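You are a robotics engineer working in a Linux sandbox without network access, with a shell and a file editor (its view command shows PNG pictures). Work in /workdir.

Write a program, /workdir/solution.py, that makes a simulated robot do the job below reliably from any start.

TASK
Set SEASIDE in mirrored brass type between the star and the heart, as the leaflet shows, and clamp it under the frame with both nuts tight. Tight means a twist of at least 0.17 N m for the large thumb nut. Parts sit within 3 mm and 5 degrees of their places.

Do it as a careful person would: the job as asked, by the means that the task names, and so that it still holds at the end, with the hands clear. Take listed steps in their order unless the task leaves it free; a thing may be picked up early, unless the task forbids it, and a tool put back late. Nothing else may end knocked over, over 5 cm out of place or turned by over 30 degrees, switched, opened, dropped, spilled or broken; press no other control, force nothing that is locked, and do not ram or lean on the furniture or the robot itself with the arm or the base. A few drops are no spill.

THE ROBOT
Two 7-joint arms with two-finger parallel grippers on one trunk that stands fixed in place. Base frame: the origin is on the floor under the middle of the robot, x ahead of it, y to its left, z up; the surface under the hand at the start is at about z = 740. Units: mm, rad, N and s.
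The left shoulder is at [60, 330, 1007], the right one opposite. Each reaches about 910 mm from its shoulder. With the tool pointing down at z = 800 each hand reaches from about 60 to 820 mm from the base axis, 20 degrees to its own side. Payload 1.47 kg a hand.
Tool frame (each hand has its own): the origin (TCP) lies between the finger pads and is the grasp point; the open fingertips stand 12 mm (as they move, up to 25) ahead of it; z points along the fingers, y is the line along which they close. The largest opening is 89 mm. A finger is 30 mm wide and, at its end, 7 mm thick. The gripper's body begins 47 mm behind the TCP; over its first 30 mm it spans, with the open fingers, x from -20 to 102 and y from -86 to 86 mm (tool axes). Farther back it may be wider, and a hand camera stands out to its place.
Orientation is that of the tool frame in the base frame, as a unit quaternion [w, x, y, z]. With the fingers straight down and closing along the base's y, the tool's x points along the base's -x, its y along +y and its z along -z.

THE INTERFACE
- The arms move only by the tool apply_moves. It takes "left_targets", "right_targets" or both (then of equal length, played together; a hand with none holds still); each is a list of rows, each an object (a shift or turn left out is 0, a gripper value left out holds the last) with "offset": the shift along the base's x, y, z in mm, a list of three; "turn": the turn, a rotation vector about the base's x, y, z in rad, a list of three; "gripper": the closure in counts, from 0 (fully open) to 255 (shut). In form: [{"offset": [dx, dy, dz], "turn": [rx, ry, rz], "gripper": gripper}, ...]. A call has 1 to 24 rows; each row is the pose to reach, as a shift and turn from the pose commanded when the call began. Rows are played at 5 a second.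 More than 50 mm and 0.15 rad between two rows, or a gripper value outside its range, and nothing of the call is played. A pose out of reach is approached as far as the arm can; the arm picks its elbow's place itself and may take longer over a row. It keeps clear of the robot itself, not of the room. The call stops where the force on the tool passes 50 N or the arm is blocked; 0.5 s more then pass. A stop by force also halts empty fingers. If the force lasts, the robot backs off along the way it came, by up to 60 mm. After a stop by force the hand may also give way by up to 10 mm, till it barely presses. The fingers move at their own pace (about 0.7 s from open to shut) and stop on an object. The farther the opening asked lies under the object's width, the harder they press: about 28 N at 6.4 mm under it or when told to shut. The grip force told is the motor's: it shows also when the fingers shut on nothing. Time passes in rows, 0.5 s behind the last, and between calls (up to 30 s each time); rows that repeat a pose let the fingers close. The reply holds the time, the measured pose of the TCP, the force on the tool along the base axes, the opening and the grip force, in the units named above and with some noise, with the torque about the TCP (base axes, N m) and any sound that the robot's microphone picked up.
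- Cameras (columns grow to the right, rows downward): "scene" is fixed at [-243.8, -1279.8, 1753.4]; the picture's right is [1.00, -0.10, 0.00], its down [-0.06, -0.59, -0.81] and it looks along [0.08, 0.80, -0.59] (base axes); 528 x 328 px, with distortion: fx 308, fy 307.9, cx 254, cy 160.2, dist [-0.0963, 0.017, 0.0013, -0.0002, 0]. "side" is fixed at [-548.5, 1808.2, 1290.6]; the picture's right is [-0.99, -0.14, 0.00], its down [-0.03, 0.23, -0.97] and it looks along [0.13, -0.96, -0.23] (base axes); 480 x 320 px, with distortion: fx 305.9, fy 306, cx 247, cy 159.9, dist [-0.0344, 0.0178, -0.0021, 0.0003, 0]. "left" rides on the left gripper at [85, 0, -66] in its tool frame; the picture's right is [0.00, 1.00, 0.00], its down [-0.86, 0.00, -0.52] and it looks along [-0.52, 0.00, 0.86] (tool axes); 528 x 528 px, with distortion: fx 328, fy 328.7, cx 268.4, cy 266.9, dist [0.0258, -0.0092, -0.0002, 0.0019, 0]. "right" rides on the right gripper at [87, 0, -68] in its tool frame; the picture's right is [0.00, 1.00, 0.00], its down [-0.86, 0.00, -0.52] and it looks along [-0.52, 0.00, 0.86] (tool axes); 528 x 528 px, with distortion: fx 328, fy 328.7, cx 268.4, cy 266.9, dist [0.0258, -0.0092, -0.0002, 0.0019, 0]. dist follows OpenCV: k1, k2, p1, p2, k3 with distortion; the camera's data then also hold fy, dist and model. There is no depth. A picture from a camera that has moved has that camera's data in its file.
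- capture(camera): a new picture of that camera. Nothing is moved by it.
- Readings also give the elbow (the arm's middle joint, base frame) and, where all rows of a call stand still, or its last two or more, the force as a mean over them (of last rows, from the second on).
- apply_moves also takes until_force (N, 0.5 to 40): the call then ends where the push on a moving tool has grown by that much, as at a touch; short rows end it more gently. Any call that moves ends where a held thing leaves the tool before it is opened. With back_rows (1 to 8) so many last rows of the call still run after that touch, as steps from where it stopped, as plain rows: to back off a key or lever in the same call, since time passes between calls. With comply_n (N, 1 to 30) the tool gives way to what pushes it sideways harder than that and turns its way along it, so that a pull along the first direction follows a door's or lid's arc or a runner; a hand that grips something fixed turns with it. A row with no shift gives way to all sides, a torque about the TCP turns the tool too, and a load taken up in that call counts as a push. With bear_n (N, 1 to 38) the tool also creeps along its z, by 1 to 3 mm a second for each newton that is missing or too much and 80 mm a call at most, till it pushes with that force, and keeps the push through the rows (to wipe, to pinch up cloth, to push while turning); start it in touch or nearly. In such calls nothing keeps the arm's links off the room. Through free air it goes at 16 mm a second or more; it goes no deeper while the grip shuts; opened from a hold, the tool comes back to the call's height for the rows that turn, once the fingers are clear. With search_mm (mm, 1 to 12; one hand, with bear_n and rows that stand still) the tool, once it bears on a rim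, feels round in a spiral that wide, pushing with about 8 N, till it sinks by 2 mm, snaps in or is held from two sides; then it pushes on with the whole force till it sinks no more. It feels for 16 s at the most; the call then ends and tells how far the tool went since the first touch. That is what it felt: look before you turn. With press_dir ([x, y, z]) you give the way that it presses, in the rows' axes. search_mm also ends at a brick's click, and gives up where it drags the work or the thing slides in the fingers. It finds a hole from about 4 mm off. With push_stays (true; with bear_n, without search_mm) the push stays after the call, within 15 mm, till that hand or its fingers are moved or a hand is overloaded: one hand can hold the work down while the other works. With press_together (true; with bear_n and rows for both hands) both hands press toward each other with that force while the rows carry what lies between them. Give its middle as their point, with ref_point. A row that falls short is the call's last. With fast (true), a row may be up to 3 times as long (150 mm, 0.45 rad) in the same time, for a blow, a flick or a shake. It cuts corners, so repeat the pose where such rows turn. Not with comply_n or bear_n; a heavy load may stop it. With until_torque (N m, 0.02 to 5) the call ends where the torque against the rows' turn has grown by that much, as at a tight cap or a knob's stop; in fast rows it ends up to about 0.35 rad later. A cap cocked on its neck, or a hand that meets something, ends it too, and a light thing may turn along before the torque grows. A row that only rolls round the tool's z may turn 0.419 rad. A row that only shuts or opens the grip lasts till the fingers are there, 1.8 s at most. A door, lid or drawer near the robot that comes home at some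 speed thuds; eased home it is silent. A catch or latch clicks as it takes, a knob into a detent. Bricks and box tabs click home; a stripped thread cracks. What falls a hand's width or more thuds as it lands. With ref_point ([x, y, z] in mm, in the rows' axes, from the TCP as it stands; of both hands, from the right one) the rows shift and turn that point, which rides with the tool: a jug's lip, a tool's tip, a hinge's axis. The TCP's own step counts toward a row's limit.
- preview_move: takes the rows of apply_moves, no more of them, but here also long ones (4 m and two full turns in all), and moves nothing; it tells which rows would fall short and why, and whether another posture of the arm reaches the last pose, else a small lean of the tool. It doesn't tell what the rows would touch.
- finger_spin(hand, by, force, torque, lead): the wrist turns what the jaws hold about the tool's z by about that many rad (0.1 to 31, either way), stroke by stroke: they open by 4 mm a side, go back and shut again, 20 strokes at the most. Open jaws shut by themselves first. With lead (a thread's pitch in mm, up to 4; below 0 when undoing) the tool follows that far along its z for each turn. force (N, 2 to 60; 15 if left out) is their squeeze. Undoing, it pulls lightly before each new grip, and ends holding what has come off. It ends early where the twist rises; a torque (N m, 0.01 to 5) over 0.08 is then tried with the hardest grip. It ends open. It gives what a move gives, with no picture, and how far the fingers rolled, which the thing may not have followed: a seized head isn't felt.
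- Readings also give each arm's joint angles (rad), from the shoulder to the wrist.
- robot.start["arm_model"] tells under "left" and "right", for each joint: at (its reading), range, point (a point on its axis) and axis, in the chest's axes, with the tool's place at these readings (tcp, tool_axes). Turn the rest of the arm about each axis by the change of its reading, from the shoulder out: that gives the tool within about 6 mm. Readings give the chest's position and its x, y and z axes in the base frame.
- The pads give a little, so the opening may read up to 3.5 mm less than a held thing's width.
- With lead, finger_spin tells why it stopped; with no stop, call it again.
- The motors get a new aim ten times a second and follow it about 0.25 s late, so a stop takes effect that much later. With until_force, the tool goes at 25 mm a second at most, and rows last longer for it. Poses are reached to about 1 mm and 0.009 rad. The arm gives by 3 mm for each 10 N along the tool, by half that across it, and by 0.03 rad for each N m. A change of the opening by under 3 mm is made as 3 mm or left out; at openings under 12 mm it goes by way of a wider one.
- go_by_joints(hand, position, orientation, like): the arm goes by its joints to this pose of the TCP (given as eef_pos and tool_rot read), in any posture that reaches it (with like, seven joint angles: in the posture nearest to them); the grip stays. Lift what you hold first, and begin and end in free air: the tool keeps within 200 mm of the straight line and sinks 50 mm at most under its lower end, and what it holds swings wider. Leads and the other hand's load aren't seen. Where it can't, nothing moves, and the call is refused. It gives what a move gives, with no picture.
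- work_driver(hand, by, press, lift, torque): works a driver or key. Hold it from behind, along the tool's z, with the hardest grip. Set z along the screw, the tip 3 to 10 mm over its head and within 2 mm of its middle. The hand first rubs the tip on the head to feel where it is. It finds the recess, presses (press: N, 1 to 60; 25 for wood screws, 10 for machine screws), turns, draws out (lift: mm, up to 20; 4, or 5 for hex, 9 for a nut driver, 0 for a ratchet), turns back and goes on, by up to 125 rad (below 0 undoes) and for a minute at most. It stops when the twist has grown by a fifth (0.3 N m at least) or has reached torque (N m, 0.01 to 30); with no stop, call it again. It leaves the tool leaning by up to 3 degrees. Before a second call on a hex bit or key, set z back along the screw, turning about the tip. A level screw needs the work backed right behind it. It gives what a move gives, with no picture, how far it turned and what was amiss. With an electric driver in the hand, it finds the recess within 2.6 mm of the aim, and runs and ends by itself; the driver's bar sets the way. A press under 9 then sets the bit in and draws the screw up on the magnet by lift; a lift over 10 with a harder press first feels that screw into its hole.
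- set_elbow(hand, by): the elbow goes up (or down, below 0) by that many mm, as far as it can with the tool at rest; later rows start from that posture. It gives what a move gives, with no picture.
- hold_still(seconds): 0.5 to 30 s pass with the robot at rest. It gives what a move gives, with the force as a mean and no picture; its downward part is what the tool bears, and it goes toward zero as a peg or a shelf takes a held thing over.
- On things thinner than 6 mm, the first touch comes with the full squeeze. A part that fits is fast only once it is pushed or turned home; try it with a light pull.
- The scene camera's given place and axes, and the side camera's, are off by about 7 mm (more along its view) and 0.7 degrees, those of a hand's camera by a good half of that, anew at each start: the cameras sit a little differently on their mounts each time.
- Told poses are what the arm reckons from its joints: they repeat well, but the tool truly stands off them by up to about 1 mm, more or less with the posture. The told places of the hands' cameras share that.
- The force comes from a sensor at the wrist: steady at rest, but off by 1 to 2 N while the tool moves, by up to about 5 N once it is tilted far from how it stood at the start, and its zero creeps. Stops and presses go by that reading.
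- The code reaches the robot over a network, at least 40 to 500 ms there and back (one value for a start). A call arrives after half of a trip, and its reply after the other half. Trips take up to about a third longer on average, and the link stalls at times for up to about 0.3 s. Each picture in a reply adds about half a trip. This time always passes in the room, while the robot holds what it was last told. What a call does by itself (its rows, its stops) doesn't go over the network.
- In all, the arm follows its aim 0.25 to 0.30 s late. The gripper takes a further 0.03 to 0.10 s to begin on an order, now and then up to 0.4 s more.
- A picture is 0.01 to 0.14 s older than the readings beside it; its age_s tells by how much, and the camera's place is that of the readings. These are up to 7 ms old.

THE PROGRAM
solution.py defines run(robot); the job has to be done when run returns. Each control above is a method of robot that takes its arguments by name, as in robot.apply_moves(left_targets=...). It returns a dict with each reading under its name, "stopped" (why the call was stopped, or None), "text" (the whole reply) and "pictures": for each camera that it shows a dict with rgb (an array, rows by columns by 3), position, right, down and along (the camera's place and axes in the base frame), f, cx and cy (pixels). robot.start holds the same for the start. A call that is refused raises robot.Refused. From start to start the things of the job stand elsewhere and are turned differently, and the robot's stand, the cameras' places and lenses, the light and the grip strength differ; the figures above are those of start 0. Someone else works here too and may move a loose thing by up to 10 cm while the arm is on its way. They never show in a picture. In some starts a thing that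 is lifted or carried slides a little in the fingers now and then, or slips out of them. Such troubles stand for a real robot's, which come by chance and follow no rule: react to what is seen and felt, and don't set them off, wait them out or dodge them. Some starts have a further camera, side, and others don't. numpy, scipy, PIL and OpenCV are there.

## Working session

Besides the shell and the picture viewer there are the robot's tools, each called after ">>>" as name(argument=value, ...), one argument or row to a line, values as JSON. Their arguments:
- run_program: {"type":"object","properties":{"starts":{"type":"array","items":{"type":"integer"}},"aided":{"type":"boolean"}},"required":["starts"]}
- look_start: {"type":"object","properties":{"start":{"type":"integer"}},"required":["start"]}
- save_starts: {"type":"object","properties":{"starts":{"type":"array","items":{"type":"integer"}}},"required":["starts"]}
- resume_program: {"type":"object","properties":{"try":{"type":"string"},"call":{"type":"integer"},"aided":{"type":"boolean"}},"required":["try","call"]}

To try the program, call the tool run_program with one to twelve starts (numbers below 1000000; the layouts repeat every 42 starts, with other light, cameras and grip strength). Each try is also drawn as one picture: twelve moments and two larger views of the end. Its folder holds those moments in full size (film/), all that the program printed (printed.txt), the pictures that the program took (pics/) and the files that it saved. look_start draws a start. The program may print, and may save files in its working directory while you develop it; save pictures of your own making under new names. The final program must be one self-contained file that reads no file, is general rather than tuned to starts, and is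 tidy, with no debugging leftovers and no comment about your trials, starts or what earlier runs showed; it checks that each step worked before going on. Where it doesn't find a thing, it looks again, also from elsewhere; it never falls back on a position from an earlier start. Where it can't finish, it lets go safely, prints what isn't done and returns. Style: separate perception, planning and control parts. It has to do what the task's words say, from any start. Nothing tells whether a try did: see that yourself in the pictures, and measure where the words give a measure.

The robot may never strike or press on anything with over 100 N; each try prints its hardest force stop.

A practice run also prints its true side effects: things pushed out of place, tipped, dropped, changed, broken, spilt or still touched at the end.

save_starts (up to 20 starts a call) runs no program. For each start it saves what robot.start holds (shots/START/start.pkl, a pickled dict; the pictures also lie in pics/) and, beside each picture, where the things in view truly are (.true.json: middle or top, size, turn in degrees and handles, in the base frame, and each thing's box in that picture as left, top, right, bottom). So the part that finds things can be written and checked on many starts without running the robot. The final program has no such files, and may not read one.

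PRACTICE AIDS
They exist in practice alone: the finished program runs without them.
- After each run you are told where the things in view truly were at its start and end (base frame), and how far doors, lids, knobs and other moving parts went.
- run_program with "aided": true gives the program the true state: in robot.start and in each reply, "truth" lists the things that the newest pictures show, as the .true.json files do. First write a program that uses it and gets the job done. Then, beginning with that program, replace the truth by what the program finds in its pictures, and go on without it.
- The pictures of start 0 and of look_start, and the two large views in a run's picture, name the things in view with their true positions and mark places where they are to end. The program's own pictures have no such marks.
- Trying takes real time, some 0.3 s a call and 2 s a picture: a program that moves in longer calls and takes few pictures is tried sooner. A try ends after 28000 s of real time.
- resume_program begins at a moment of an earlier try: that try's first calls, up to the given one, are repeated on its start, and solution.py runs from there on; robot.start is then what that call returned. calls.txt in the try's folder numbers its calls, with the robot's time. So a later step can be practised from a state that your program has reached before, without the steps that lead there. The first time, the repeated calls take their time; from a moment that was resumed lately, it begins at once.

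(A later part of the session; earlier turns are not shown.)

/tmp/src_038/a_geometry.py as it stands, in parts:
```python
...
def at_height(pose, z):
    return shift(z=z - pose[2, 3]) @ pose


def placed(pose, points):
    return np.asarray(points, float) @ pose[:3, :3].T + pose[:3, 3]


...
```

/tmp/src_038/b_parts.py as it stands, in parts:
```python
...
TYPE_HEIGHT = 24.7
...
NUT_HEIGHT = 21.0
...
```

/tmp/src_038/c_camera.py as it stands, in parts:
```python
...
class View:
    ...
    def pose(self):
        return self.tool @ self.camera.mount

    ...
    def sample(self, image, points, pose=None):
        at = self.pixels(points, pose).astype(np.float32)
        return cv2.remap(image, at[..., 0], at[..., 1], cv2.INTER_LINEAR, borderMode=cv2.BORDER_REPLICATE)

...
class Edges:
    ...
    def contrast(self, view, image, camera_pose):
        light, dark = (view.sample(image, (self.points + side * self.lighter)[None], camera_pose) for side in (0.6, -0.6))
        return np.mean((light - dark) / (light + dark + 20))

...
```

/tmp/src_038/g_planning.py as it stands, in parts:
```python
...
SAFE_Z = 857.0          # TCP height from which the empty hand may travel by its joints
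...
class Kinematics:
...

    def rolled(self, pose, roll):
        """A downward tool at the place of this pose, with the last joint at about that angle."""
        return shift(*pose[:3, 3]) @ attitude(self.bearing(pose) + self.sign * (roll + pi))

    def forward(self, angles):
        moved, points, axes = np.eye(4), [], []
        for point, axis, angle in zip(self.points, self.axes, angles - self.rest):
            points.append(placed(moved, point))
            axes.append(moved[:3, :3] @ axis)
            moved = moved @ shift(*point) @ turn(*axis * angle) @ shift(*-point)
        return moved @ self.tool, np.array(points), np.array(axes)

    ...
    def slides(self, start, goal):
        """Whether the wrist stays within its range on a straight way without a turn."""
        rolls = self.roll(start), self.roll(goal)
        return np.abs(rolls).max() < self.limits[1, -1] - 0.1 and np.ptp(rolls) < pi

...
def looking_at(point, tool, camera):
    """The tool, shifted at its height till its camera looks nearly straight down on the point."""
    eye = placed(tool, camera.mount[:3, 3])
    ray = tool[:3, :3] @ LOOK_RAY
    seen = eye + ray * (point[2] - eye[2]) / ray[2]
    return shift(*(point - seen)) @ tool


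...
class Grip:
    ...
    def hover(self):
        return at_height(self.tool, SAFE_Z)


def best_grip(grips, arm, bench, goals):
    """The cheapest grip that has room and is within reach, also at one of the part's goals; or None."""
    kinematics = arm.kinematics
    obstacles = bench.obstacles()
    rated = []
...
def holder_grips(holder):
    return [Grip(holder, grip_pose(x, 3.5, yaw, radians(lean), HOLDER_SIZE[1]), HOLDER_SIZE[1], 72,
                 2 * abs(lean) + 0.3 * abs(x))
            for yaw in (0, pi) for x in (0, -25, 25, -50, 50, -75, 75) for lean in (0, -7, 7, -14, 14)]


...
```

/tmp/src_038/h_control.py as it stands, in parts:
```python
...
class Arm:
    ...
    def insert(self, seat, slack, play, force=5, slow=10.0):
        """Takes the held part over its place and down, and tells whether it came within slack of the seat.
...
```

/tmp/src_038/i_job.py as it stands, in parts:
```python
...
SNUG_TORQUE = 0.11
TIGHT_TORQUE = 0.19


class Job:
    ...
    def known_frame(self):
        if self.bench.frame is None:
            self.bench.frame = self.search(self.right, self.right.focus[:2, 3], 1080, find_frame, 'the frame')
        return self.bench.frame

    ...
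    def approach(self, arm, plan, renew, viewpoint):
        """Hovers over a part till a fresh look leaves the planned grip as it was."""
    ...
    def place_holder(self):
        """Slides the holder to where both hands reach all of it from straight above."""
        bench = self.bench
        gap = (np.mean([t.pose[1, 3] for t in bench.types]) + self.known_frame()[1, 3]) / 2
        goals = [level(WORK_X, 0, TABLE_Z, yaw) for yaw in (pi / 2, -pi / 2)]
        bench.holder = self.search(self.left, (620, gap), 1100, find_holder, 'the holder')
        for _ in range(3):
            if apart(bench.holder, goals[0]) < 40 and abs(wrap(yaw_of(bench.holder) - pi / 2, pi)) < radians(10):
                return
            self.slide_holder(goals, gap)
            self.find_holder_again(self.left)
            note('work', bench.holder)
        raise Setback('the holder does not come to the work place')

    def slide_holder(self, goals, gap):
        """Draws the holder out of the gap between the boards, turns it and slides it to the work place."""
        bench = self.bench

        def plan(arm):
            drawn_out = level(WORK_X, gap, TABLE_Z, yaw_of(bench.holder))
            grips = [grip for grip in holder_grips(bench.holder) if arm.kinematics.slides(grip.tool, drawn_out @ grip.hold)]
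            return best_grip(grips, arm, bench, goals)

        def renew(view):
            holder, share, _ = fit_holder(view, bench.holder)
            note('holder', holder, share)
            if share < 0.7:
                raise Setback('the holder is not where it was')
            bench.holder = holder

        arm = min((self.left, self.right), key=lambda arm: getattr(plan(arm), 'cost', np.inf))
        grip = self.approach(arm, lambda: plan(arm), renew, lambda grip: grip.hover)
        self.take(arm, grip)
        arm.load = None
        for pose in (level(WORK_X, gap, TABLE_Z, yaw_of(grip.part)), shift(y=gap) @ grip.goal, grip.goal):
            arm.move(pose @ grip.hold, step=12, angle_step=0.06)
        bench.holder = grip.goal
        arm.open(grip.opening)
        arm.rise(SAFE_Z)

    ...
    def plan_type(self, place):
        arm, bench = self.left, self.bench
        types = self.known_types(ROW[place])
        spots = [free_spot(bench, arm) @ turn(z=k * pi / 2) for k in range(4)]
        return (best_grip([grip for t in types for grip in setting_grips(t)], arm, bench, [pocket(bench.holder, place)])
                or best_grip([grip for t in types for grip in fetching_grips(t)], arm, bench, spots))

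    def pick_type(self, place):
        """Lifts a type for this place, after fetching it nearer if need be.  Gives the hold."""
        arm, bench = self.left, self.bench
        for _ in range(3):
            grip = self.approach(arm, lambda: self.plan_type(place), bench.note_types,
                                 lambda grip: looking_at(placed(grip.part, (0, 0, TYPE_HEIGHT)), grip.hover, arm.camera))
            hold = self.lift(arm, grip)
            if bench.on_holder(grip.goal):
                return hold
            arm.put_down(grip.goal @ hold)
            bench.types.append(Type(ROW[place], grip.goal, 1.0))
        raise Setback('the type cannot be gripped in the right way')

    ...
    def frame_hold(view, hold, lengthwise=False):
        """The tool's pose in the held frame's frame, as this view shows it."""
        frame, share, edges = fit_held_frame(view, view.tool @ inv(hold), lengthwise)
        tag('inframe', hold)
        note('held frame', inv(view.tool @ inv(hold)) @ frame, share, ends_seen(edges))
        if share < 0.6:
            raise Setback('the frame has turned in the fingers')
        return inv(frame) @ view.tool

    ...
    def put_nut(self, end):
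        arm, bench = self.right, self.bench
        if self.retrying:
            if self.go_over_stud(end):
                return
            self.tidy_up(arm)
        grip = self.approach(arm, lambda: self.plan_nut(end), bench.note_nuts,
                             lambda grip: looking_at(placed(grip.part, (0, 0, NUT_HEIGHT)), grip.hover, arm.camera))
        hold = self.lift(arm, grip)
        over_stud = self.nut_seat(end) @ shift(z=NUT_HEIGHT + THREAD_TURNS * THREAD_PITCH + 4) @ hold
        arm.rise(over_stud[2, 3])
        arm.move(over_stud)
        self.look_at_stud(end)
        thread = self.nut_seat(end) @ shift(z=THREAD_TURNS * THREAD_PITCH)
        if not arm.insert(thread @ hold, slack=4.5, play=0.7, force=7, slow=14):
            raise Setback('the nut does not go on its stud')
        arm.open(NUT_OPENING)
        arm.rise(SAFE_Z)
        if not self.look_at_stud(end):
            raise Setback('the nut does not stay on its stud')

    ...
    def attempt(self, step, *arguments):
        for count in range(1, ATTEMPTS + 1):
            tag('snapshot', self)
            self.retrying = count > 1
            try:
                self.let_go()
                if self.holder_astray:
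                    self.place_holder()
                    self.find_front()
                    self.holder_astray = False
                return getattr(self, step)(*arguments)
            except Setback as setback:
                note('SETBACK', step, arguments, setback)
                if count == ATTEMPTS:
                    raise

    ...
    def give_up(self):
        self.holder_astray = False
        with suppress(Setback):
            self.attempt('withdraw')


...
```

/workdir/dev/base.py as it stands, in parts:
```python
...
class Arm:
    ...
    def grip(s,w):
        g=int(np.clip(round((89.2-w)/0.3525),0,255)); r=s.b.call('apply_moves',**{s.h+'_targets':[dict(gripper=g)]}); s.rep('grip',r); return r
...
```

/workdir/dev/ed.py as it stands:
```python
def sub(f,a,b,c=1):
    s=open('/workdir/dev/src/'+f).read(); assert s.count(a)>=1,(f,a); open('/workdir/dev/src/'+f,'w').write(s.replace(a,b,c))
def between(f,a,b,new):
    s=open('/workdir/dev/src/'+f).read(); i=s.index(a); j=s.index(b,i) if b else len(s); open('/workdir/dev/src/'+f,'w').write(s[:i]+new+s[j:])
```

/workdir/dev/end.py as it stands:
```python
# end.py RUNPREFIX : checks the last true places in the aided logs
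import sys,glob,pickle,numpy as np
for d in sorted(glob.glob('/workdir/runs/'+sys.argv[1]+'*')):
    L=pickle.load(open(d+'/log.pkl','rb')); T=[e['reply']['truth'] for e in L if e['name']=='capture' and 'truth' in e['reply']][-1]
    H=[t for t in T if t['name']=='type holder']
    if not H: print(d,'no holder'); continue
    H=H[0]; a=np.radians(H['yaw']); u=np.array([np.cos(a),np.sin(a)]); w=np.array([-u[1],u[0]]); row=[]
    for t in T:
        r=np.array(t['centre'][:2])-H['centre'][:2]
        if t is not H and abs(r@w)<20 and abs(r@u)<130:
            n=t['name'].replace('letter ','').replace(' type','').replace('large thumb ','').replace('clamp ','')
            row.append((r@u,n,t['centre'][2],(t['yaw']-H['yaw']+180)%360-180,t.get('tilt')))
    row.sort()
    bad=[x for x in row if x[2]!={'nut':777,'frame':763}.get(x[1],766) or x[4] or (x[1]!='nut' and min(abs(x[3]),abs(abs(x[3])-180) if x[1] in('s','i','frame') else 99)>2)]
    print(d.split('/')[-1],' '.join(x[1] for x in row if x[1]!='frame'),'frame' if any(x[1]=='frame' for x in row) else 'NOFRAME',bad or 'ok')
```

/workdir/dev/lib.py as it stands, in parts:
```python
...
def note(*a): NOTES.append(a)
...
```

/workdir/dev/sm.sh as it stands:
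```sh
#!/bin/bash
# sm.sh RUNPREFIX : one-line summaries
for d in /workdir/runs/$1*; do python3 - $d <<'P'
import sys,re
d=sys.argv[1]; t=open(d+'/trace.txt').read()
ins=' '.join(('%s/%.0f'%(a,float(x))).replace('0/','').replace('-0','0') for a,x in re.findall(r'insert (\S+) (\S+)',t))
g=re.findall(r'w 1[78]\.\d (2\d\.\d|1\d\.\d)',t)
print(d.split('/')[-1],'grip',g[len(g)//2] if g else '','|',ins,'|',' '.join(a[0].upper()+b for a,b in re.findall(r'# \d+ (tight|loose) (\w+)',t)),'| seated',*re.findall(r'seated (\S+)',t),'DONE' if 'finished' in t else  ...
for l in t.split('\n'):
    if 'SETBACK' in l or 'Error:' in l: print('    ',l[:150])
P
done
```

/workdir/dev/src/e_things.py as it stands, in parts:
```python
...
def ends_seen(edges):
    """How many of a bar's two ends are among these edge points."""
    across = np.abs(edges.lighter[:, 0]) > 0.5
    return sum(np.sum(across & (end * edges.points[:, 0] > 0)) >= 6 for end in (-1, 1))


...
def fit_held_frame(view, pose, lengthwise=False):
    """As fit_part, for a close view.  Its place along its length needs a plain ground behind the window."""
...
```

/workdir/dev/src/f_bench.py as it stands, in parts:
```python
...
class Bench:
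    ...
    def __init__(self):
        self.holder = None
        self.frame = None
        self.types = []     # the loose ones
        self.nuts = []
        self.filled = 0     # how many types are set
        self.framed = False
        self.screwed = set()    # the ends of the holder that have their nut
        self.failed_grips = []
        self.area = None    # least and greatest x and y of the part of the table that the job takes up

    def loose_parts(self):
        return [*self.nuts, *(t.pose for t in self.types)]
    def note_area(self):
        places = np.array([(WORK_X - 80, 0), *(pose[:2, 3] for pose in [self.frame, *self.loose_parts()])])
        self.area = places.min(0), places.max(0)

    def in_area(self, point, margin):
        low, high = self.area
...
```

```bash
cd /workdir/dev; cat > /tmp/e.py <<'E'
import sys; sys.path.insert(0,'/workdir/dev')
from ed import *
sub('c_camera.py','''        light, dark = (view.sample(image, (self.points + side * self.lighter)[None], camera_pose) for side in (0.6, -0.6))
''','''        light, dark = view.sample(image, [self.points + side * self.lighter for side in (0.6, -0.6)], camera_pose)
''')
between('g_planning.py','    def rolled(self','    def forward(','')
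sub('i_job.py','''            grips = [grip for grip in holder_grips(bench.holder) if arm.kinematics.slides(grip.tool, drawn_out @ grip.hold)]
''','''            grips = [grip for grip in holder_grips(bench.holder)
                     if arm.kinematics.slides(grip.tool, drawn_out @ grip.hold)]
''')
sub('i_job.py','''            grip = self.approach(arm, lambda: self.plan_type(place), bench.note_types,
                                 lambda grip: looking_at(placed(grip.part, (0, 0, TYPE_HEIGHT)), grip.hover, arm.camera))
''','''            grip = self.approach(arm, lambda: self.plan_type(place), bench.note_types,
                                 lambda grip: grip.viewpoint(TYPE_HEIGHT, arm.camera))
''')
sub('i_job.py','''                             lambda grip: looking_at(placed(grip.part, (0, 0, NUT_HEIGHT)), grip.hover, arm.camera))
''','''                             lambda grip: grip.viewpoint(NUT_HEIGHT, arm.camera))
''')
sub('g_planning.py','''        return at_height(self.tool, SAFE_Z)

''','''        return at_height(self.tool, SAFE_Z)

    def viewpoint(self, height, camera):
        """Where the hovering hand's camera looks down on the top of a part of this height."""
        return looking_at(placed(self.part, (0, 0, height)), self.hover, camera)

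''')
sub('i_job.py','''        frame, share, edges = fit_held_frame(view, view.tool @ inv(hold), lengthwise)''','''        frame, share, _ = fit_held_frame(view, view.tool @ inv(hold), lengthwise)''')
sub('i_job.py',''', share, ends_seen(edges))
        if share < 0.6''',''', share, ends_seen(_))
        if share < 0.6''')
sub('i_job.py','''        gap = (np.mean([t.pose[1, 3] for t in bench.types]) + self.known_frame()[1, 3]) / 2
''','')
sub('i_job.py','''(620, gap), 1100''','''(620, bench.gap), 1100''')
sub('i_job.py','''self.slide_holder(goals, gap)''','''self.slide_holder(goals)''')
sub('i_job.py','''    def slide_holder(self, goals, gap):
        """Draws the holder out of the gap between the boards, turns it and slides it to the work place."""
        bench = self.bench
''','''    def slide_holder(self, goals):
        """Draws the holder out of the gap between the boards, turns it and slides it to the work place."""
        bench, gap = self.bench, self.bench.gap
''')
sub('f_bench.py','''that the job takes up
''','''that the job takes up
        self.gap = None     # the y of the gap between the board of the types and that of the frame
''')
sub('f_bench.py','''        self.area = places.min(0), places.max(0)
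''','''        self.area = places.min(0), places.max(0)
        self.gap = (np.mean([t.pose[1, 3] for t in self.types]) + self.frame[1, 3]) / 2
''')
sub('i_job.py','''TIGHT_TORQUE = 0.19
''','''TIGHT_TORQUE = 0.19
SETBACKS = (Setback, ValueError, cv2.error)     # the last two come of a picture that nothing can be fitted to
''')
sub('i_job.py','''            except Setback as setback:
                note('SETBACK', step, arguments, setback)
''','''            except SETBACKS:
                note('SETBACK', step, arguments, __import__('sys').exc_info()[1], '' if __import__('sys').exc_info()[0] is Setback else 'Error: ' + _tb.format_exc())
''')
sub('i_job.py','with suppress(Setback):','with suppress(*SETBACKS):')
sub('i_job.py','''    except Setback as setback:
        job.give_up()''','''    except SETBACKS as setback:
        job.give_up()''')
E
python3 /tmp/e.py; grep -n "rolled" src/*.py *.py | head; OMP_NUM_THREADS=1 timeout 500 python3 plan_all.py 0 3 | tail -8; ./build.sh
```

```text
e5.py:4:    def rolled(a): return shift(*arm.aim[:3,3])@turn(z=-a)@shift(*-arm.aim[:3,3])@arm.aim
e5.py:8:    arm.play([rolled(a) for a in np.arange(1,7)*0.4]); note('pre',*tq())
e5.py:10:        st=arm.play([rolled(a) for a in np.arange(1,21)*0.03],until_torque=limit); note('limit',limit,bool(st),*tq())
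e5.py:12:        if not st: arm.play([rolled(-0.3),rolled(-0.6)])
e5.py:15:        arm.play([rolled(-0.04)]); note('undo',*tq())
0 h4 h6 | 10 7 11 4 4 10 10 7 10 F4 N4 N4 | 4 4 5 4 4 4 7 7 4 F4 N4 N4
1 h6 h5 | 10 7 9 4 4 10 10 7 10 F4 N4 N4 | 4 4 4 3 4 4 5 7 4 F4 N4 N4
2 h12 h6 | 10 7 4 4 4 10 10 4 10 F4 N4 N4 | 4 4 10 4 4 4 5 4 4 F4 N4 N4
2017 ../solution.py
```

>>> run_program(
  starts=[222,223,224,225,226,227,228,229,230,231,232,233],
  aided=true,
)

```text
start 222: the program ran to its end; ended at 789 s after 471 calls; force stops 0; side effects: none; picture: runs/039_start222/film.png
truly, at the start (base frame, mm): type holder middle [716.0, 81.0, 760.0], turned 102.0 degrees; star type middle [707.0, 274.0, 760.0], turned -93.0 degrees; letter s type middle [782.0, 330.0, 760.0], turned 87.0 degrees; letter e type middle [644.0, 457.0, 760.0], turned -85.0 degrees; letter a type middle [635.0, 277.0, 760.0], turned -93.0 degrees; letter s type middle [724.0, 384.0, 760.0], turned -156.0 degrees; letter i type middle [641.0, 397.0, 760.0], turned -99.0 degrees; letter d type middle [785.0, 390.0, 760.0], turned 87.0 degrees; letter e type middle [724.0, 339.0, 760.0], turned -54.0 degrees; heart type middle [656.0, 326.0, 760.0], turned -76.0 degrees; clamp frame middle [753.0, -231.0, 759.0], turned -86.0 degrees; large thumb nut middle [648.0, -169.0, 758.0], turned -86.0 degrees; large thumb nut middle [654.0, -249.0, 758.0], turned -86.0 degrees; clamp board middle [698.0, -236.0, 748.0], turned -86.0 degrees
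truly, at the end (base frame, mm): type holder middle [401.0, 7.0, 760.0], turned 90.0 degrees; star type middle [401.0, 91.0, 766.0], turned 90.0 degrees; letter s type middle [401.0, 70.0, 766.0], turned 90.0 degrees; letter e type middle [400.0, -56.0, 766.0], turned 90.0 degrees; letter i type middle [401.0, -14.0, 766.0], turned -90.0 degrees; letter d type middle [401.0, -35.0, 766.0], turned 90.0 degrees; letter e type middle [401.0, 49.0, 766.0], turned 90.0 degrees; clamp frame middle [401.0, 7.0, 763.0], turned -90.0 degrees; red tape gun middle [499.0, -577.0, 769.0], turned 0.0 degrees; eyelet tin middle [615.0, -475.0, 755.0], turned -84.0 degrees; brown carton left bottom flap middle [388.0, -750.0, 750.0], turned to 0.0 degrees (shut 90.0, open 0.0); brown carton left wall middle [475.0, -750.0, 750.0], turned to 2.0 degrees (shut 90.0, open 0.0); brown carton front bottom flap middle [384.0, -780.0, 743.0], turned to 0.0 degrees (shut 90.0, open 0.0); brown carton middle [475.0, -780.0, 743.0], turned -90.0 degrees; brown carton left top flap middle [563.0, -750.0, 750.0], turned to 0.0 degrees (shut 90.0, open 0.0); letter t type middle [716.0, 453.0, 760.0], turned 82.0 degrees
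truly, parts that move: brown carton left bottom flap turns from 90 (shut) to 0 (open) degrees: 0 at the start, 0 to 0 on the way, 0 at the end; brown carton left wall turns from 90 (shut) to 0 (open) degrees: 2 at the start, 2 to 2 on the way, 2 at the end; brown carton front bottom flap turns from 90 (shut) to 0 (open) degrees: 0 at the start, 0 to 0 on the way, 0 at the end; brown carton left top flap turns from 90 (shut) to 0 (open) degrees: 0 at the start, 0 to 0 on the way, 0 at the end
SEASIDE is set and clamped.

start 223: the program ran to its end; ended at 805 s after 477 calls; force stops 0; side effects: none; picture: runs/039_start223/film.png
truly, at the start (base frame, mm): type holder middle [557.0, -104.0, 760.0], turned -5.0 degrees; star type middle [612.0, 118.0, 760.0], turned -90.0 degrees; letter s type middle [684.0, 178.0, 760.0], turned 90.0 degrees; letter e type middle [540.0, 298.0, 760.0], turned -82.0 degrees; letter a type middle [540.0, 118.0, 760.0], turned -90.0 degrees; letter s type middle [612.0, 238.0, 760.0], turned 0.0 degrees; letter i type middle [540.0, 238.0, 760.0], turned -96.0 degrees; letter d type middle [684.0, 238.0, 760.0], turned 90.0 degrees; letter e type middle [612.0, 178.0, 760.0], turned -180.0 degrees; heart type middle [540.0, 178.0, 760.0], turned -85.0 degrees; clamp frame middle [658.0, -374.0, 759.0], turned -86.0 degrees; large thumb nut middle [554.0, -310.0, 758.0], turned -86.0 degrees; large thumb nut middle [559.0, -390.0, 758.0], turned -86.0 degrees; letter t type middle [612.0, 298.0, 760.0], turned 85.0 degrees; letter r type middle [684.0, 298.0, 760.0], turned -90.0 degrees; type board middle [610.0, 220.0, 744.0], turned -90.0 degrees
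truly, at the end (base frame, mm): type holder middle [399.0, -6.0, 760.0], turned 90.0 degrees; star type middle [400.0, 78.0, 766.0], turned 89.0 degrees; letter s type middle [400.0, -5.0, 766.0], turned 90.0 degrees; letter e type middle [400.0, 37.0, 766.0], turned 90.0 degrees; letter a type middle [400.0, 16.0, 766.0], turned 90.0 degrees; letter s type middle [400.0, 57.0, 766.0], turned -90.0 degrees; letter i type middle [399.0, -26.0, 766.0], turned -90.0 degrees; letter d type middle [399.0, -48.0, 766.0], turned 90.0 degrees; letter e type middle [399.0, -68.0, 766.0], turned 90.0 degrees; heart type middle [399.0, -90.0, 766.0], turned 89.0 degrees; clamp frame middle [400.0, -6.0, 763.0], turned -90.0 degrees; large thumb nut middle [400.0, 106.0, 777.0], turned -110.0 degrees; large thumb nut middle [399.0, -118.0, 777.0], turned -110.0 degrees; eyelet tin middle [515.0, -625.0, 755.0], turned -84.0 degrees; red tape gun middle [399.0, -728.0, 769.0], turned 0.0 degrees; clamp board middle [603.0, -377.0, 748.0], turned -86.0 degrees
SEASIDE is set and clamped.

start 224: the program ran to its end; ended at 630 s after 385 calls; force stops 0; side effects: none; picture: runs/039_start224/film.png
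truly, at the start (base frame, mm): type holder middle [607.0, 8.0, 760.0], turned -18.0 degrees; star type middle [662.0, 168.0, 760.0], turned -90.0 degrees; letter s type middle [730.0, 247.0, 760.0], turned -86.0 degrees; letter e type middle [590.0, 348.0, 760.0], turned -82.0 degrees; letter a type middle [590.0, 168.0, 760.0], turned -90.0 degrees; letter s type middle [662.0, 288.0, 760.0], turned 0.0 degrees; letter i type middle [590.0, 288.0, 760.0], turned -96.0 degrees; letter d type middle [734.0, 288.0, 760.0], turned 90.0 degrees; letter e type middle [662.0, 228.0, 760.0], turned 180.0 degrees; heart type middle [601.0, 239.0, 760.0], turned 56.0 degrees; clamp frame middle [719.0, -316.0, 756.0], turned -77.0 degrees; large thumb nut middle [598.0, -255.0, 758.0], turned -61.0 degrees; large thumb nut middle [599.0, -325.0, 758.0], turned -99.0 degrees; letter t type middle [662.0, 348.0, 760.0], turned 85.0 degrees; type board middle [660.0, 270.0, 744.0], turned -90.0 degrees
truly, at the end (base frame, mm): type holder middle [402.0, -4.0, 760.0], turned -90.0 degrees; star type middle [403.0, -89.0, 766.0], turned -90.0 degrees; letter s type middle [402.0, -4.0, 766.0], turned -90.0 degrees; letter e type middle [402.0, 59.0, 766.0], turned -90.0 degrees; letter a type middle [403.0, -25.0, 766.0], turned -90.0 degrees; letter s type middle [402.0, -68.0, 766.0], turned -90.0 degrees; letter i type middle [402.0, 17.0, 766.0], turned -90.0 degrees; letter d type middle [402.0, 37.0, 766.0], turned -90.0 degrees; letter e type middle [403.0, -46.0, 766.0], turned -90.0 degrees; heart type middle [402.0, 80.0, 766.0], turned -90.0 degrees; clamp frame middle [403.0, -4.0, 763.0], turned -90.0 degrees; red tape gun middle [449.0, -678.0, 769.0],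 turned 0.0 degrees; eyelet tin middle [565.0, -575.0, 755.0], turned -84.0 degrees; letter t type middle [662.0, 348.0, 760.0], turned 85.0 degrees; clamp board middle [645.0, -322.0, 748.0], turned -99.0 degrees; brown carton left bottom flap middle [338.0, -850.0, 750.0], turned to 0.0 degrees (shut 90.0, open 0.0)
truly, parts that move: brown carton left bottom flap turns from 90 (shut) to 0 (open) degrees: 0 at the start, 0 to 0 on the way, 0 at the end
SEASIDE is set and clamped.

start 225: the program ran to its end; ended at 628 s after 390 calls; force stops 0; side effects: none; picture: runs/039_start225/film.png
truly, at the start (base frame, mm): type holder middle [713.0, -123.0, 760.0], turned -68.0 degrees; star type middle [712.0, 68.0, 760.0], turned -90.0 degrees; letter s type middle [777.0, 116.0, 760.0], turned -12.0 degrees; letter e type middle [640.0, 248.0, 760.0], turned -82.0 degrees; letter a type middle [640.0, 68.0, 760.0], turned -90.0 degrees; letter s type middle [712.0, 188.0, 760.0], turned 0.0 degrees; letter i type middle [640.0, 188.0, 760.0], turned -96.0 degrees; letter d type middle [768.0, 189.0, 760.0], turned -125.0 degrees; letter e type middle [715.0, 110.0, 760.0], turned -42.0 degrees; heart type middle [640.0, 128.0, 760.0], turned -85.0 degrees; clamp frame middle [768.0, -445.0, 759.0], turned -90.0 degrees; large thumb nut middle [668.0, -374.0, 758.0], turned -90.0 degrees; large thumb nut middle [659.0, -419.0, 758.0], turned -5.0 degrees; type board middle [710.0, 170.0, 744.0], turned -90.0 degrees; letter t type middle [712.0, 248.0, 760.0], turned 85.0 degrees; letter f type middle [784.0, 68.0, 760.0], turned -90.0 degrees
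truly, at the end (base frame, mm): type holder middle [401.0, -7.0, 760.0], turned -91.0 degrees; star type middle [400.0, -91.0, 766.0], turned -91.0 degrees; letter s type middle [400.0, -70.0, 766.0], turned 90.0 degrees; letter e type middle [402.0, 56.0, 766.0], turned -90.0 degrees; letter a type middle [401.0, -28.0, 766.0], turned -91.0 degrees; letter s type middle [401.0, -7.0, 766.0], turned 89.0 degrees; letter i type middle [401.0, 14.0, 766.0], turned -91.0 degrees; letter d type middle [402.0, 35.0, 766.0], turned -90.0 degrees; letter e type middle [401.0, -49.0, 766.0], turned -91.0 degrees; heart type middle [402.0, 77.0, 766.0], turned -91.0 degrees; clamp frame middle [401.0, -8.0, 763.0], turned -91.0 degrees; large thumb nut middle [400.0, -119.0, 777.0], turned -112.0 degrees; large thumb nut middle [402.0, 105.0, 777.0], turned -27.0 degrees; eyelet tin middle [615.0, -675.0, 755.0], turned -84.0 degrees; red tape gun middle [499.0, -777.0, 769.0], turned 0.0 degrees; clamp board middle [713.0, -444.0, 748.0], turned -90.0 degrees
SEASIDE is set and clamped.

start 226: the program ran to its end; ended at 709 s after 415 calls; force stops 0; side effects: none; picture: runs/039_start226/film.png
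truly, at the start (base frame, mm): type holder middle [680.0, -128.0, 760.0], turned 4.0 degrees; star type middle [713.0, 53.0, 760.0], turned -107.0 degrees; letter s type middle [784.0, 128.0, 760.0], turned 90.0 degrees; letter e type middle [640.0, 248.0, 760.0], turned -82.0 degrees; letter a type middle [640.0, 68.0, 760.0], turned -90.0 degrees; letter s type middle [698.0, 187.0, 760.0], turned -180.0 degrees; letter i type middle [640.0, 188.0, 760.0], turned -96.0 degrees; letter d type middle [784.0, 188.0, 760.0], turned 90.0 degrees; letter e type middle [698.0, 146.0, 760.0], turned 3.0 degrees; heart type middle [640.0, 128.0, 760.0], turned -85.0 degrees; clamp frame middle [764.0, -465.0, 759.0], turned -94.0 degrees; large thumb nut middle [668.0, -388.0, 758.0], turned -94.0 degrees; large thumb nut middle [663.0, -468.0, 758.0], turned -94.0 degrees; letter t type middle [712.0, 248.0, 760.0], turned 85.0 degrees; type board middle [710.0, 170.0, 744.0], turned -90.0 degrees
truly, at the end (base frame, mm): type holder middle [401.0, -6.0, 760.0], turned 89.0 degrees; star type middle [402.0, 78.0, 766.0], turned 89.0 degrees; letter s type middle [402.0, 57.0, 766.0], turned 89.0 degrees; letter e type middle [402.0, 36.0, 766.0], turned 89.0 degrees; letter a type middle [401.0, 15.0, 766.0], turned 89.0 degrees; letter s type middle [401.0, -6.0, 766.0], turned -91.0 degrees; letter i type middle [401.0, -27.0, 766.0], turned -91.0 degrees; letter d type middle [401.0, -47.0, 766.0], turned 89.0 degrees; letter e type middle [400.0, -69.0, 766.0], turned 90.0 degrees; heart type middle [400.0, -90.0, 766.0], turned 89.0 degrees; clamp frame middle [401.0, -6.0, 763.0], turned -91.0 degrees; eyelet tin middle [615.0, -675.0, 755.0], turned -84.0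 degrees; red tape gun middle [499.0, -777.0, 769.0], turned 0.0 degrees; clamp board middle [709.0, -461.0, 748.0], turned -94.0 degrees
SEASIDE is set and clamped.

start 227: the program ran to its end; ended at 660 s after 389 calls; force stops 0; side effects: none; picture: runs/039_start227/film.png
truly, at the start (base frame, mm): type holder middle [623.0, 19.0, 760.0], turned 161.0 degrees; star type middle [662.0, 218.0, 760.0], turned -90.0 degrees; letter s type middle [715.0, 276.0, 760.0], turned -4.0 degrees; letter e type middle [590.0, 398.0, 760.0], turned -82.0 degrees; letter a type middle [590.0, 218.0, 760.0], turned -90.0 degrees; letter s type middle [678.0, 348.0, 760.0], turned -99.0 degrees; letter i type middle [590.0, 338.0, 760.0], turned -96.0 degrees; letter d type middle [734.0, 338.0, 760.0], turned 90.0 degrees; letter e type middle [662.0, 278.0, 760.0], turned 180.0 degrees; heart type middle [590.0, 278.0, 760.0], turned -85.0 degrees; clamp frame middle [717.0, -301.0, 759.0], turned -93.0 degrees; large thumb nut middle [620.0, -227.0, 758.0], turned -93.0 degrees; large thumb nut middle [617.0, -307.0, 758.0], turned -93.0 degrees; letter t type middle [662.0, 398.0, 760.0], turned 85.0 degrees; type board middle [660.0, 320.0, 744.0], turned -90.0 degrees; clamp board middle [662.0, -299.0, 748.0], turned -93.0 degrees
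truly, at the end (base frame, mm): type holder middle [400.0, 3.0, 760.0], turned 94.0 degrees; star type middle [393.0, 87.0, 766.0], turned 94.0 degrees; letter s type middle [395.0, 66.0, 766.0], turned -86.0 degrees; letter e type middle [397.0, 45.0, 766.0], turned 94.0 degrees; letter a type middle [398.0, 24.0, 766.0], turned 94.0 degrees; letter s type middle [400.0, 3.0, 766.0], turned -86.0 degrees; letter i type middle [401.0, -18.0, 766.0], turned -86.0 degrees; letter d type middle [403.0, -38.0, 766.0], turned 94.0 degrees; letter e type middle [405.0, -60.0, 766.0], turned 94.0 degrees; heart type middle [406.0, -81.0, 766.0], turned 94.0 degrees; clamp frame middle [400.0, 3.0, 763.0], turned -86.0 degrees; large thumb nut middle [391.0, 115.0, 777.0], turned -115.0 degrees; large thumb nut middle [408.0, -109.0, 777.0], turned -115.0 degrees; red tape gun middle [449.0, -628.0, 769.0], turned 0.0 degrees; eyelet tin middle [565.0, -525.0, 755.0], turned -84.0 degrees; letter t type middle [662.0, 398.0, 760.0], turned 85.0 degrees
truly, parts that move: brown carton left bottom flap turns from 90 (shut) to 0 (open) degrees: 0 at the start, 0 to 0 on the way, 0 at the end
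SEASIDE is set and clamped.

start 228: the program ran to its end; ended at 832 s after 428 calls; force stops 0; side effects: none; picture: runs/039_start228/film.png
truly, at the start (base frame, mm): type holder middle [595.0, -108.0, 760.0], turned 6.0 degrees; star type middle [609.0, 101.0, 760.0], turned -87.0 degrees; letter s type middle [684.0, 178.0, 760.0], turned 90.0 degrees; letter e type middle [540.0, 298.0, 760.0], turned -82.0 degrees; letter a type middle [540.0, 118.0, 760.0], turned -90.0 degrees; letter s type middle [612.0, 238.0, 760.0], turned 0.0 degrees; letter i type middle [540.0, 238.0, 760.0], turned -96.0 degrees; letter d type middle [684.0, 238.0, 760.0], turned 90.0 degrees; letter e type middle [612.0, 178.0, 760.0], turned -180.0 degrees; heart type middle [540.0, 178.0, 760.0], turned -85.0 degrees; clamp frame middle [656.0, -381.0, 759.0], turned -90.0 degrees; large thumb nut middle [556.0, -311.0, 758.0], turned -90.0 degrees; large thumb nut middle [543.0, -410.0, 758.0], turned -165.0 degrees; letter t type middle [612.0, 298.0, 760.0], turned 85.0 degrees; type board middle [610.0, 220.0, 744.0], turned -90.0 degrees; letter r type middle [684.0, 298.0, 760.0], turned -90.0 degrees
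truly, at the end (base frame, mm): type holder middle [400.0, -9.0, 760.0], turned 90.0 degrees; star type middle [399.0, 75.0, 766.0], turned 90.0 degrees; letter s type middle [400.0, -9.0, 766.0], turned 90.0 degrees; letter e type middle [400.0, 33.0, 766.0], turned 91.0 degrees; letter a type middle [399.0, 12.0, 766.0], turned 90.0 degrees; letter s type middle [399.0, 54.0, 766.0], turned -90.0 degrees; letter i type middle [400.0, -30.0, 766.0], turned -90.0 degrees; letter d type middle [400.0, -51.0, 766.0], turned 90.0 degrees; letter e type middle [400.0, -72.0, 766.0], turned 90.0 degrees; heart type middle [400.0, -93.0, 766.0], turned 90.0 degrees; clamp frame middle [400.0, -10.0, 763.0], turned -89.0 degrees; large thumb nut middle [399.0, 103.0, 777.0], turned -116.0 degrees; large thumb nut middle [400.0, -121.0, 777.0], turned 176.0 degrees; eyelet tin middle [515.0, -625.0, 755.0], turned -84.0 degrees; red tape gun middle [399.0, -728.0, 769.0], turned 0.0 degrees; clamp board middle [601.0, -381.0, 748.0], turned -90.0 degrees
SEASIDE is set and clamped.

start 229: the program ran to its end; ended at 780 s after 377 calls; force stops 0; side effects: none; picture: runs/039_start229/film.png
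truly, at the start (base frame, mm): type holder middle [583.0, -3.0, 760.0], turned -20.0 degrees; star type middle [612.0, 168.0, 760.0], turned -90.0 degrees; letter s type middle [683.0, 246.0, 760.0], turned -150.0 degrees; letter e type middle [557.0, 337.0, 760.0], turned 33.0 degrees; letter a type middle [540.0, 168.0, 760.0], turned -90.0 degrees; letter s type middle [594.0, 268.0, 760.0], turned -53.0 degrees; letter i type middle [540.0, 288.0, 760.0], turned -96.0 degrees; letter d type middle [684.0, 288.0, 760.0], turned 90.0 degrees; letter e type middle [612.0, 228.0, 760.0], turned 180.0 degrees; heart type middle [540.0, 228.0, 760.0], turned -85.0 degrees; clamp frame middle [647.0, -305.0, 759.0], turned -92.0 degrees; large thumb nut middle [549.0, -232.0, 758.0], turned -92.0 degrees; large thumb nut middle [546.0, -312.0, 758.0], turned -92.0 degrees; clamp board middle [592.0, -303.0, 748.0], turned -92.0 degrees; type board middle [610.0, 270.0, 744.0], turned -90.0 degrees; letter t type middle [612.0, 348.0, 760.0], turned 85.0 degrees
truly, at the end (base frame, mm): type holder middle [400.0, -9.0, 760.0], turned -88.0 degrees; star type middle [403.0, -93.0, 766.0], turned -89.0 degrees; letter s type middle [402.0, -72.0, 766.0], turned -88.0 degrees; letter e type middle [399.0, 54.0, 766.0], turned -88.0 degrees; letter a type middle [401.0, -30.0, 766.0], turned -89.0 degrees; letter s type middle [400.0, -9.0, 766.0], turned -88.0 degrees; letter i type middle [400.0, 12.0, 766.0], turned -88.0 degrees; letter d type middle [399.0, 33.0, 766.0], turned -89.0 degrees; letter e type middle [402.0, -51.0, 766.0], turned -88.0 degrees; heart type middle [398.0, 75.0, 766.0], turned -88.0 degrees; clamp frame middle [401.0, -9.0, 763.0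], turned -89.0 degrees; eyelet tin middle [515.0, -575.0, 755.0], turned -84.0 degrees; red tape gun middle [399.0, -678.0, 769.0], turned 0.0 degrees; letter t type middle [612.0, 348.0, 760.0], turned 85.0 degrees; clamp board middle [592.0, -303.0, 748.0], turned -92.0 degrees; type board middle [610.0, 270.0, 744.0], turned -90.0 degrees
truly, parts that move: brown carton left wall turns from 90 (shut) to 0 (open) degrees: 2 at the start, 2 to 2 on the way, 2 at the end
SEASIDE is set and clamped.

start 230: the program ran to its end; ended at 807 s after 402 calls; force stops 0; side effects: none; picture: runs/039_start230/film.png
truly, at the start (base frame, mm): type holder middle [674.0, -24.0, 760.0], turned 178.0 degrees; star type middle [710.0, 132.0, 760.0], turned -79.0 degrees; letter s type middle [784.0, 178.0, 760.0], turned 90.0 degrees; letter e type middle [645.0, 284.0, 760.0], turned -139.0 degrees; letter a type middle [640.0, 118.0, 760.0], turned -90.0 degrees; letter s type middle [712.0, 238.0, 760.0], turned 0.0 degrees; letter i type middle [640.0, 238.0, 760.0], turned -96.0 degrees; letter d type middle [767.0, 237.0, 760.0], turned 58.0 degrees; letter e type middle [704.0, 197.0, 760.0], turned 74.0 degrees; heart type middle [650.0, 177.0, 760.0], turned 130.0 degrees; clamp frame middle [761.0, -425.0, 759.0], turned -84.0 degrees; large thumb nut middle [656.0, -342.0, 758.0], turned -87.0 degrees; large thumb nut middle [660.0, -422.0, 758.0], turned -87.0 degrees; type board middle [710.0, 220.0, 744.0], turned -90.0 degrees; letter t type middle [712.0, 298.0, 760.0], turned 85.0 degrees
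truly, at the end (base frame, mm): type holder middle [399.0, -8.0, 760.0], turned -90.0 degrees; star type middle [399.0, -92.0, 766.0], turned -89.0 degrees; letter s type middle [399.0, -71.0, 766.0], turned 90.0 degrees; letter e type middle [399.0, 55.0, 766.0], turned -90.0 degrees; letter a type middle [399.0, -29.0, 766.0], turned -90.0 degrees; letter s type middle [399.0, -8.0, 766.0], turned -90.0 degrees; letter i type middle [399.0, 13.0, 766.0], turned -90.0 degrees; letter d type middle [399.0, 34.0, 766.0], turned -90.0 degrees; letter e type middle [399.0, -50.0, 766.0], turned -90.0 degrees; heart type middle [399.0, 76.0, 766.0], turned -90.0 degrees; clamp frame middle [399.0, -8.0, 763.0], turned -90.0 degrees; large thumb nut middle [399.0, 104.0, 777.0], turned -107.0 degrees; red tape gun middle [499.0, -727.0, 769.0], turned 0.0 degrees; eyelet tin middle [615.0, -625.0, 755.0], turned -84.0 degrees; clamp board middle [705.0, -409.0, 748.0], turned -87.0 degrees
SEASIDE is set and clamped.

start 231: the program ran to its end; ended at 701 s after 422 calls; force stops 0; side effects: none; picture: runs/039_start231/film.png
truly, at the start (base frame, mm): type holder middle [697.0, 97.0, 760.0], turned -32.0 degrees; star type middle [699.0, 284.0, 760.0], turned 176.0 degrees; letter s type middle [784.0, 336.0, 760.0], turned 89.0 degrees; letter e type middle [643.0, 459.0, 760.0], turned -83.0 degrees; letter a type middle [639.0, 279.0, 760.0], turned -91.0 degrees; letter s type middle [713.0, 398.0, 760.0], turned -1.0 degrees; letter i type middle [641.0, 399.0, 760.0], turned -97.0 degrees; letter d type middle [785.0, 396.0, 760.0], turned 89.0 degrees; letter e type middle [712.0, 338.0, 760.0], turned 179.0 degrees; heart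 type middle [659.0, 320.0, 760.0], turned -123.0 degrees; clamp frame middle [765.0, -230.0, 759.0], turned -90.0 degrees; large thumb nut middle [652.0, -141.0, 758.0], turned 39.0 degrees; large thumb nut middle [646.0, -217.0, 758.0], turned 136.0 degrees; clamp board middle [710.0, -230.0, 748.0], turned -90.0 degrees
truly, at the end (base frame, mm): type holder middle [400.0, 2.0, 760.0], turned -90.0 degrees; star type middle [400.0, -82.0, 766.0], turned -90.0 degrees; letter s type middle [400.0, -61.0, 766.0], turned 91.0 degrees; letter e type middle [400.0, 65.0, 766.0], turned -90.0 degrees; letter a type middle [400.0, -19.0, 766.0], turned -90.0 degrees; letter s type middle [400.0, 2.0, 766.0], turned -90.0 degrees; letter i type middle [400.0, 23.0, 766.0], turned -90.0 degrees; letter d type middle [400.0, 44.0, 766.0], turned -90.0 degrees; letter e type middle [400.0, -40.0, 766.0], turned -90.0 degrees; heart type middle [400.0, 87.0, 766.0], turned -90.0 degrees; clamp frame middle [401.0, 3.0, 763.0], turned -90.0 degrees; large thumb nut middle [400.0, -110.0, 777.0], turned 16.0 degrees; large thumb nut middle [400.0, 114.0, 777.0], turned 120.0 degrees; red tape gun middle [499.0, -578.0, 769.0], turned 0.0 degrees; eyelet tin middle [615.0, -475.0, 755.0], turned -84.0 degrees; brown carton left bottom flap middle [388.0, -750.0, 750.0], turned to 0.0 degrees (shut 90.0, open 0.0)
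truly, parts that move: brown carton left bottom flap turns from 90 (shut) to 0 (open) degrees: 0 at the start, 0 to 0 on the way, 0 at the end
SEASIDE is set and clamped.

start 232: the program ran to its end; ended at 630 s after 381 calls; force stops 0; side effects: none; picture: runs/039_start232/film.png
truly, at the start (base frame, mm): type holder middle [606.0, 76.0, 760.0], turned -128.0 degrees; star type middle [612.0, 268.0, 760.0], turned -90.0 degrees; letter s type middle [684.0, 328.0, 760.0], turned 90.0 degrees; letter e type middle [540.0, 448.0, 760.0], turned -82.0 degrees; letter a type middle [540.0, 268.0, 760.0], turned -90.0 degrees; letter s type middle [612.0, 388.0, 760.0], turned 0.0 degrees; letter i type middle [540.0, 388.0, 760.0], turned -96.0 degrees; letter d type middle [684.0, 388.0, 760.0], turned 90.0 degrees; letter e type middle [626.0, 331.0, 760.0], turned -89.0 degrees; heart type middle [540.0, 328.0, 760.0], turned -85.0 degrees; clamp frame middle [646.0, -239.0, 759.0], turned -101.0 degrees; large thumb nut middle [561.0, -151.0, 758.0], turned -101.0 degrees; large thumb nut middle [546.0, -230.0, 758.0], turned -101.0 degrees; letter t type middle [612.0, 448.0, 760.0], turned 85.0 degrees; type board middle [610.0, 370.0, 744.0], turned -90.0 degrees; letter r type middle [684.0, 448.0, 760.0], turned -90.0 degrees
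truly, at the end (base frame, mm): type holder middle [400.0, 5.0, 760.0], turned -90.0 degrees; star type middle [399.0, -79.0, 766.0], turned -90.0 degrees; letter s type middle [400.0, 4.0, 766.0], turned 90.0 degrees; letter e type middle [400.0, -37.0, 766.0], turned -90.0 degrees; letter a type middle [400.0, -16.0, 766.0], turned -90.0 degrees; letter s type middle [399.0, -59.0, 766.0], turned -90.0 degrees; letter i type middle [400.0, 26.0, 766.0], turned -90.0 degrees; letter d type middle [400.0, 46.0, 766.0], turned -90.0 degrees; letter e type middle [400.0, 67.0, 766.0], turned -90.0 degrees; heart type middle [400.0, 89.0, 766.0], turned -90.0 degrees; clamp frame middle [399.0, 5.0, 763.0], turned -90.0 degrees; red tape gun middle [399.0, -578.0, 769.0], turned 0.0 degrees; eyelet tin middle [515.0, -475.0, 755.0], turned -84.0 degrees; letter t type middle [612.0, 448.0, 760.0], turned 85.0 degrees; brown carton left wall middle [375.0, -750.0, 750.0], turned to 2.0 degrees (shut 90.0, open 0.0); brown carton left bottom flap middle [288.0, -750.0, 750.0], turned to 0.0 degrees (shut 90.0, open 0.0)
truly, parts that move: brown carton left wall turns from 90 (shut) to 0 (open) degrees: 2 at the start, 2 to 2 on the way, 2 at the end; brown carton left bottom flap turns from 90 (shut) to 0 (open) degrees: 0 at the start, 0 to 0 on the way, 0 at the end
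SEASIDE is set and clamped.

start 233: the program ran to its end; ended at 892 s after 477 calls; force stops 0; side effects: none; picture: runs/039_start233/film.png
truly, at the start (base frame, mm): type holder middle [642.0, 37.0, 760.0], turned -132.0 degrees; star type middle [612.0, 218.0, 760.0], turned -90.0 degrees; letter s type middle [693.0, 278.0, 760.0], turned 80.0 degrees; letter e type middle [552.0, 382.0, 760.0], turned -13.0 degrees; letter a type middle [540.0, 218.0, 760.0], turned -90.0 degrees; letter s type middle [612.0, 338.0, 760.0], turned 0.0 degrees; letter i type middle [540.0, 338.0, 760.0], turned -96.0 degrees; letter d type middle [680.0, 325.0, 760.0], turned -55.0 degrees; letter e type middle [612.0, 278.0, 760.0], turned 180.0 degrees; heart type middle [540.0, 278.0, 760.0], turned -85.0 degrees; clamp frame middle [642.0, -318.0, 759.0], turned -90.0 degrees; large thumb nut middle [559.0, -252.0, 758.0], turned -84.0 degrees; large thumb nut middle [558.0, -312.0, 758.0], turned -118.0 degrees; letter t type middle [612.0, 398.0, 760.0], turned 85.0 degrees; type board middle [610.0, 320.0, 744.0], turned -90.0 degrees; letter r type middle [684.0, 398.0, 760.0], turned -90.0 degrees
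truly, at the end (base frame, mm): type holder middle [399.0, -2.0, 760.0], turned -92.0 degrees; star type middle [395.0, -87.0, 766.0], turned -93.0 degrees; letter s type middle [399.0, -2.0, 766.0], turned 88.0 degrees; letter e type middle [402.0, 61.0, 766.0], turned -92.0 degrees; letter a type middle [398.0, -23.0, 766.0], turned -92.0 degrees; letter s type middle [396.0, -65.0, 766.0], turned 88.0 degrees; letter i type middle [400.0, 19.0, 766.0], turned -93.0 degrees; letter d type middle [401.0, 40.0, 766.0], turned -93.0 degrees; letter e type middle [397.0, -44.0, 766.0], turned -92.0 degrees; heart type middle [403.0, 82.0, 766.0], turned -92.0 degrees; clamp frame middle [399.0, -3.0, 763.0], turned -92.0 degrees; large thumb nut middle [394.0, -114.0, 777.0], turned -101.0 degrees; large thumb nut middle [404.0, 110.0, 777.0], turned -140.0 degrees; red tape gun middle [399.0, -628.0, 769.0], turned 0.0 degrees; eyelet tin middle [515.0, -525.0, 755.0], turned -84.0 degrees; letter t type middle [612.0, 398.0, 760.0], turned 85.0 degrees
SEASIDE is set and clamped.
```

```bash
cd /workdir/dev; ./sm.sh 039; python3 end.py 039
```

```text
039_start222 grip 27.7 | 0 0 0 0 0 0 1/0 0 0 0 0 0 | T7 T7 T0 | seated 0.25 0.25 0.50 DONE
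039_start223 grip 28.1 | 0 0 0 0 2/0 0 2 0 0 1 -1 0 | T7 T7 T0 | seated 0.75 0.50 1.25 DONE
     # 66 SETBACK set_type [1] a part slipped out of the left hand 
     # 142 SETBACK set_type [4] a part slipped out of the left hand 
     # 164 SETBACK set_type [4] a part slipped out of the left hand 
     # 185 SETBACK set_type [4] a part slipped out of the left hand 
039_start224 grip 28.2 | 1/0 0 1 0 0 0 0 2 0 3/0 0 0 | T7 T7 T0 | seated 0.75 0.75 1.00 DONE
039_start225 grip 28.1 | 0 0 0 0 0 0 0 3 0 0 0 0 | T7 T7 T0 | seated 0.50 0.25 1.00 DONE
039_start226 grip 27.7 | 0 0 0 1/0 0 0 0 0 0 0 0 0 | T7 T7 T0 | seated 0.75 1.00 0.00 DONE
039_start227 grip 22.5 | 0 0 1/0 2/0 0 0 0 0 0 -1 0 0 | T7 T7 T0 | seated 0.25 -0.25 0.00 DONE
039_start228 grip 22.8 | 0 0 0 0 1/0 0 0 0 2 0 0 1 | T7 T7 T0 | seated 0.25 0.00 -1.00 DONE
     # 81 SETBACK set_type [2] the fingers met something on the way down 
     # 174 SETBACK set_type [6] a part slipped out of the left hand 
039_start229 grip 27.0 | 0 0 0 0 0 0 0 0 3 0 0 0 | T7 T7 T0 | seated 0.25 0.00 0.00 DONE
039_start230 grip 20.8 | 0 1/0 0 0 0 0 0 0 0 2 0 1/0 | T7 T7 T0 | seated 1.25 1.25 0.50 DONE
039_start231 grip 28.1 | 0 1/0 0 0 1/0 0 0 0 3 1 0 1/0 | T7 T7 T0 | seated 0.50 0.75 0.50 DONE
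     # 80 SETBACK set_type [2] the left hand missed its grip 
039_start232 grip 27.7 | 0 0 0 0 0 0 0 0 0 3/0 0 0 | T7 T7 T0 | seated 1.00 1.00 1.25 DONE
039_start233 grip 28.0 | 0 0 0 0 1/0 0 0 2/0 4 1 0 | T7 T7 T0 | seated 0.00 0.25 0.00 DONE
     # 80 SETBACK set_type [2] a part slipped out of the left hand 
     # 152 SETBACK set_type [2] a part slipped out of the left hand 
     # 349 SETBACK put_nut [1] a part slipped out of the right hand 
039_start222 nut heart e d i s a e s star nut frame ok
039_start223 nut heart e d i s a e s star nut frame ok
039_start224 nut heart e d i s a e s star nut frame ok
039_start225 nut heart e d i s a e s star nut frame ok
039_start226 nut heart e d i s a e s star nut frame ok
039_start227 nut heart e d i s a e s star nut frame ok
039_start228 nut heart e d i s a e s star nut frame ok
039_start229 nut heart e d i s a e s star nut frame ok
039_start230 nut heart e d i s a e s star nut frame ok
039_start231 nut heart e d i s a e s star nut frame ok
039_start232 nut heart e d i s a e s star nut frame ok
039_start233 nut heart e d i s a e s star nut frame ok
```

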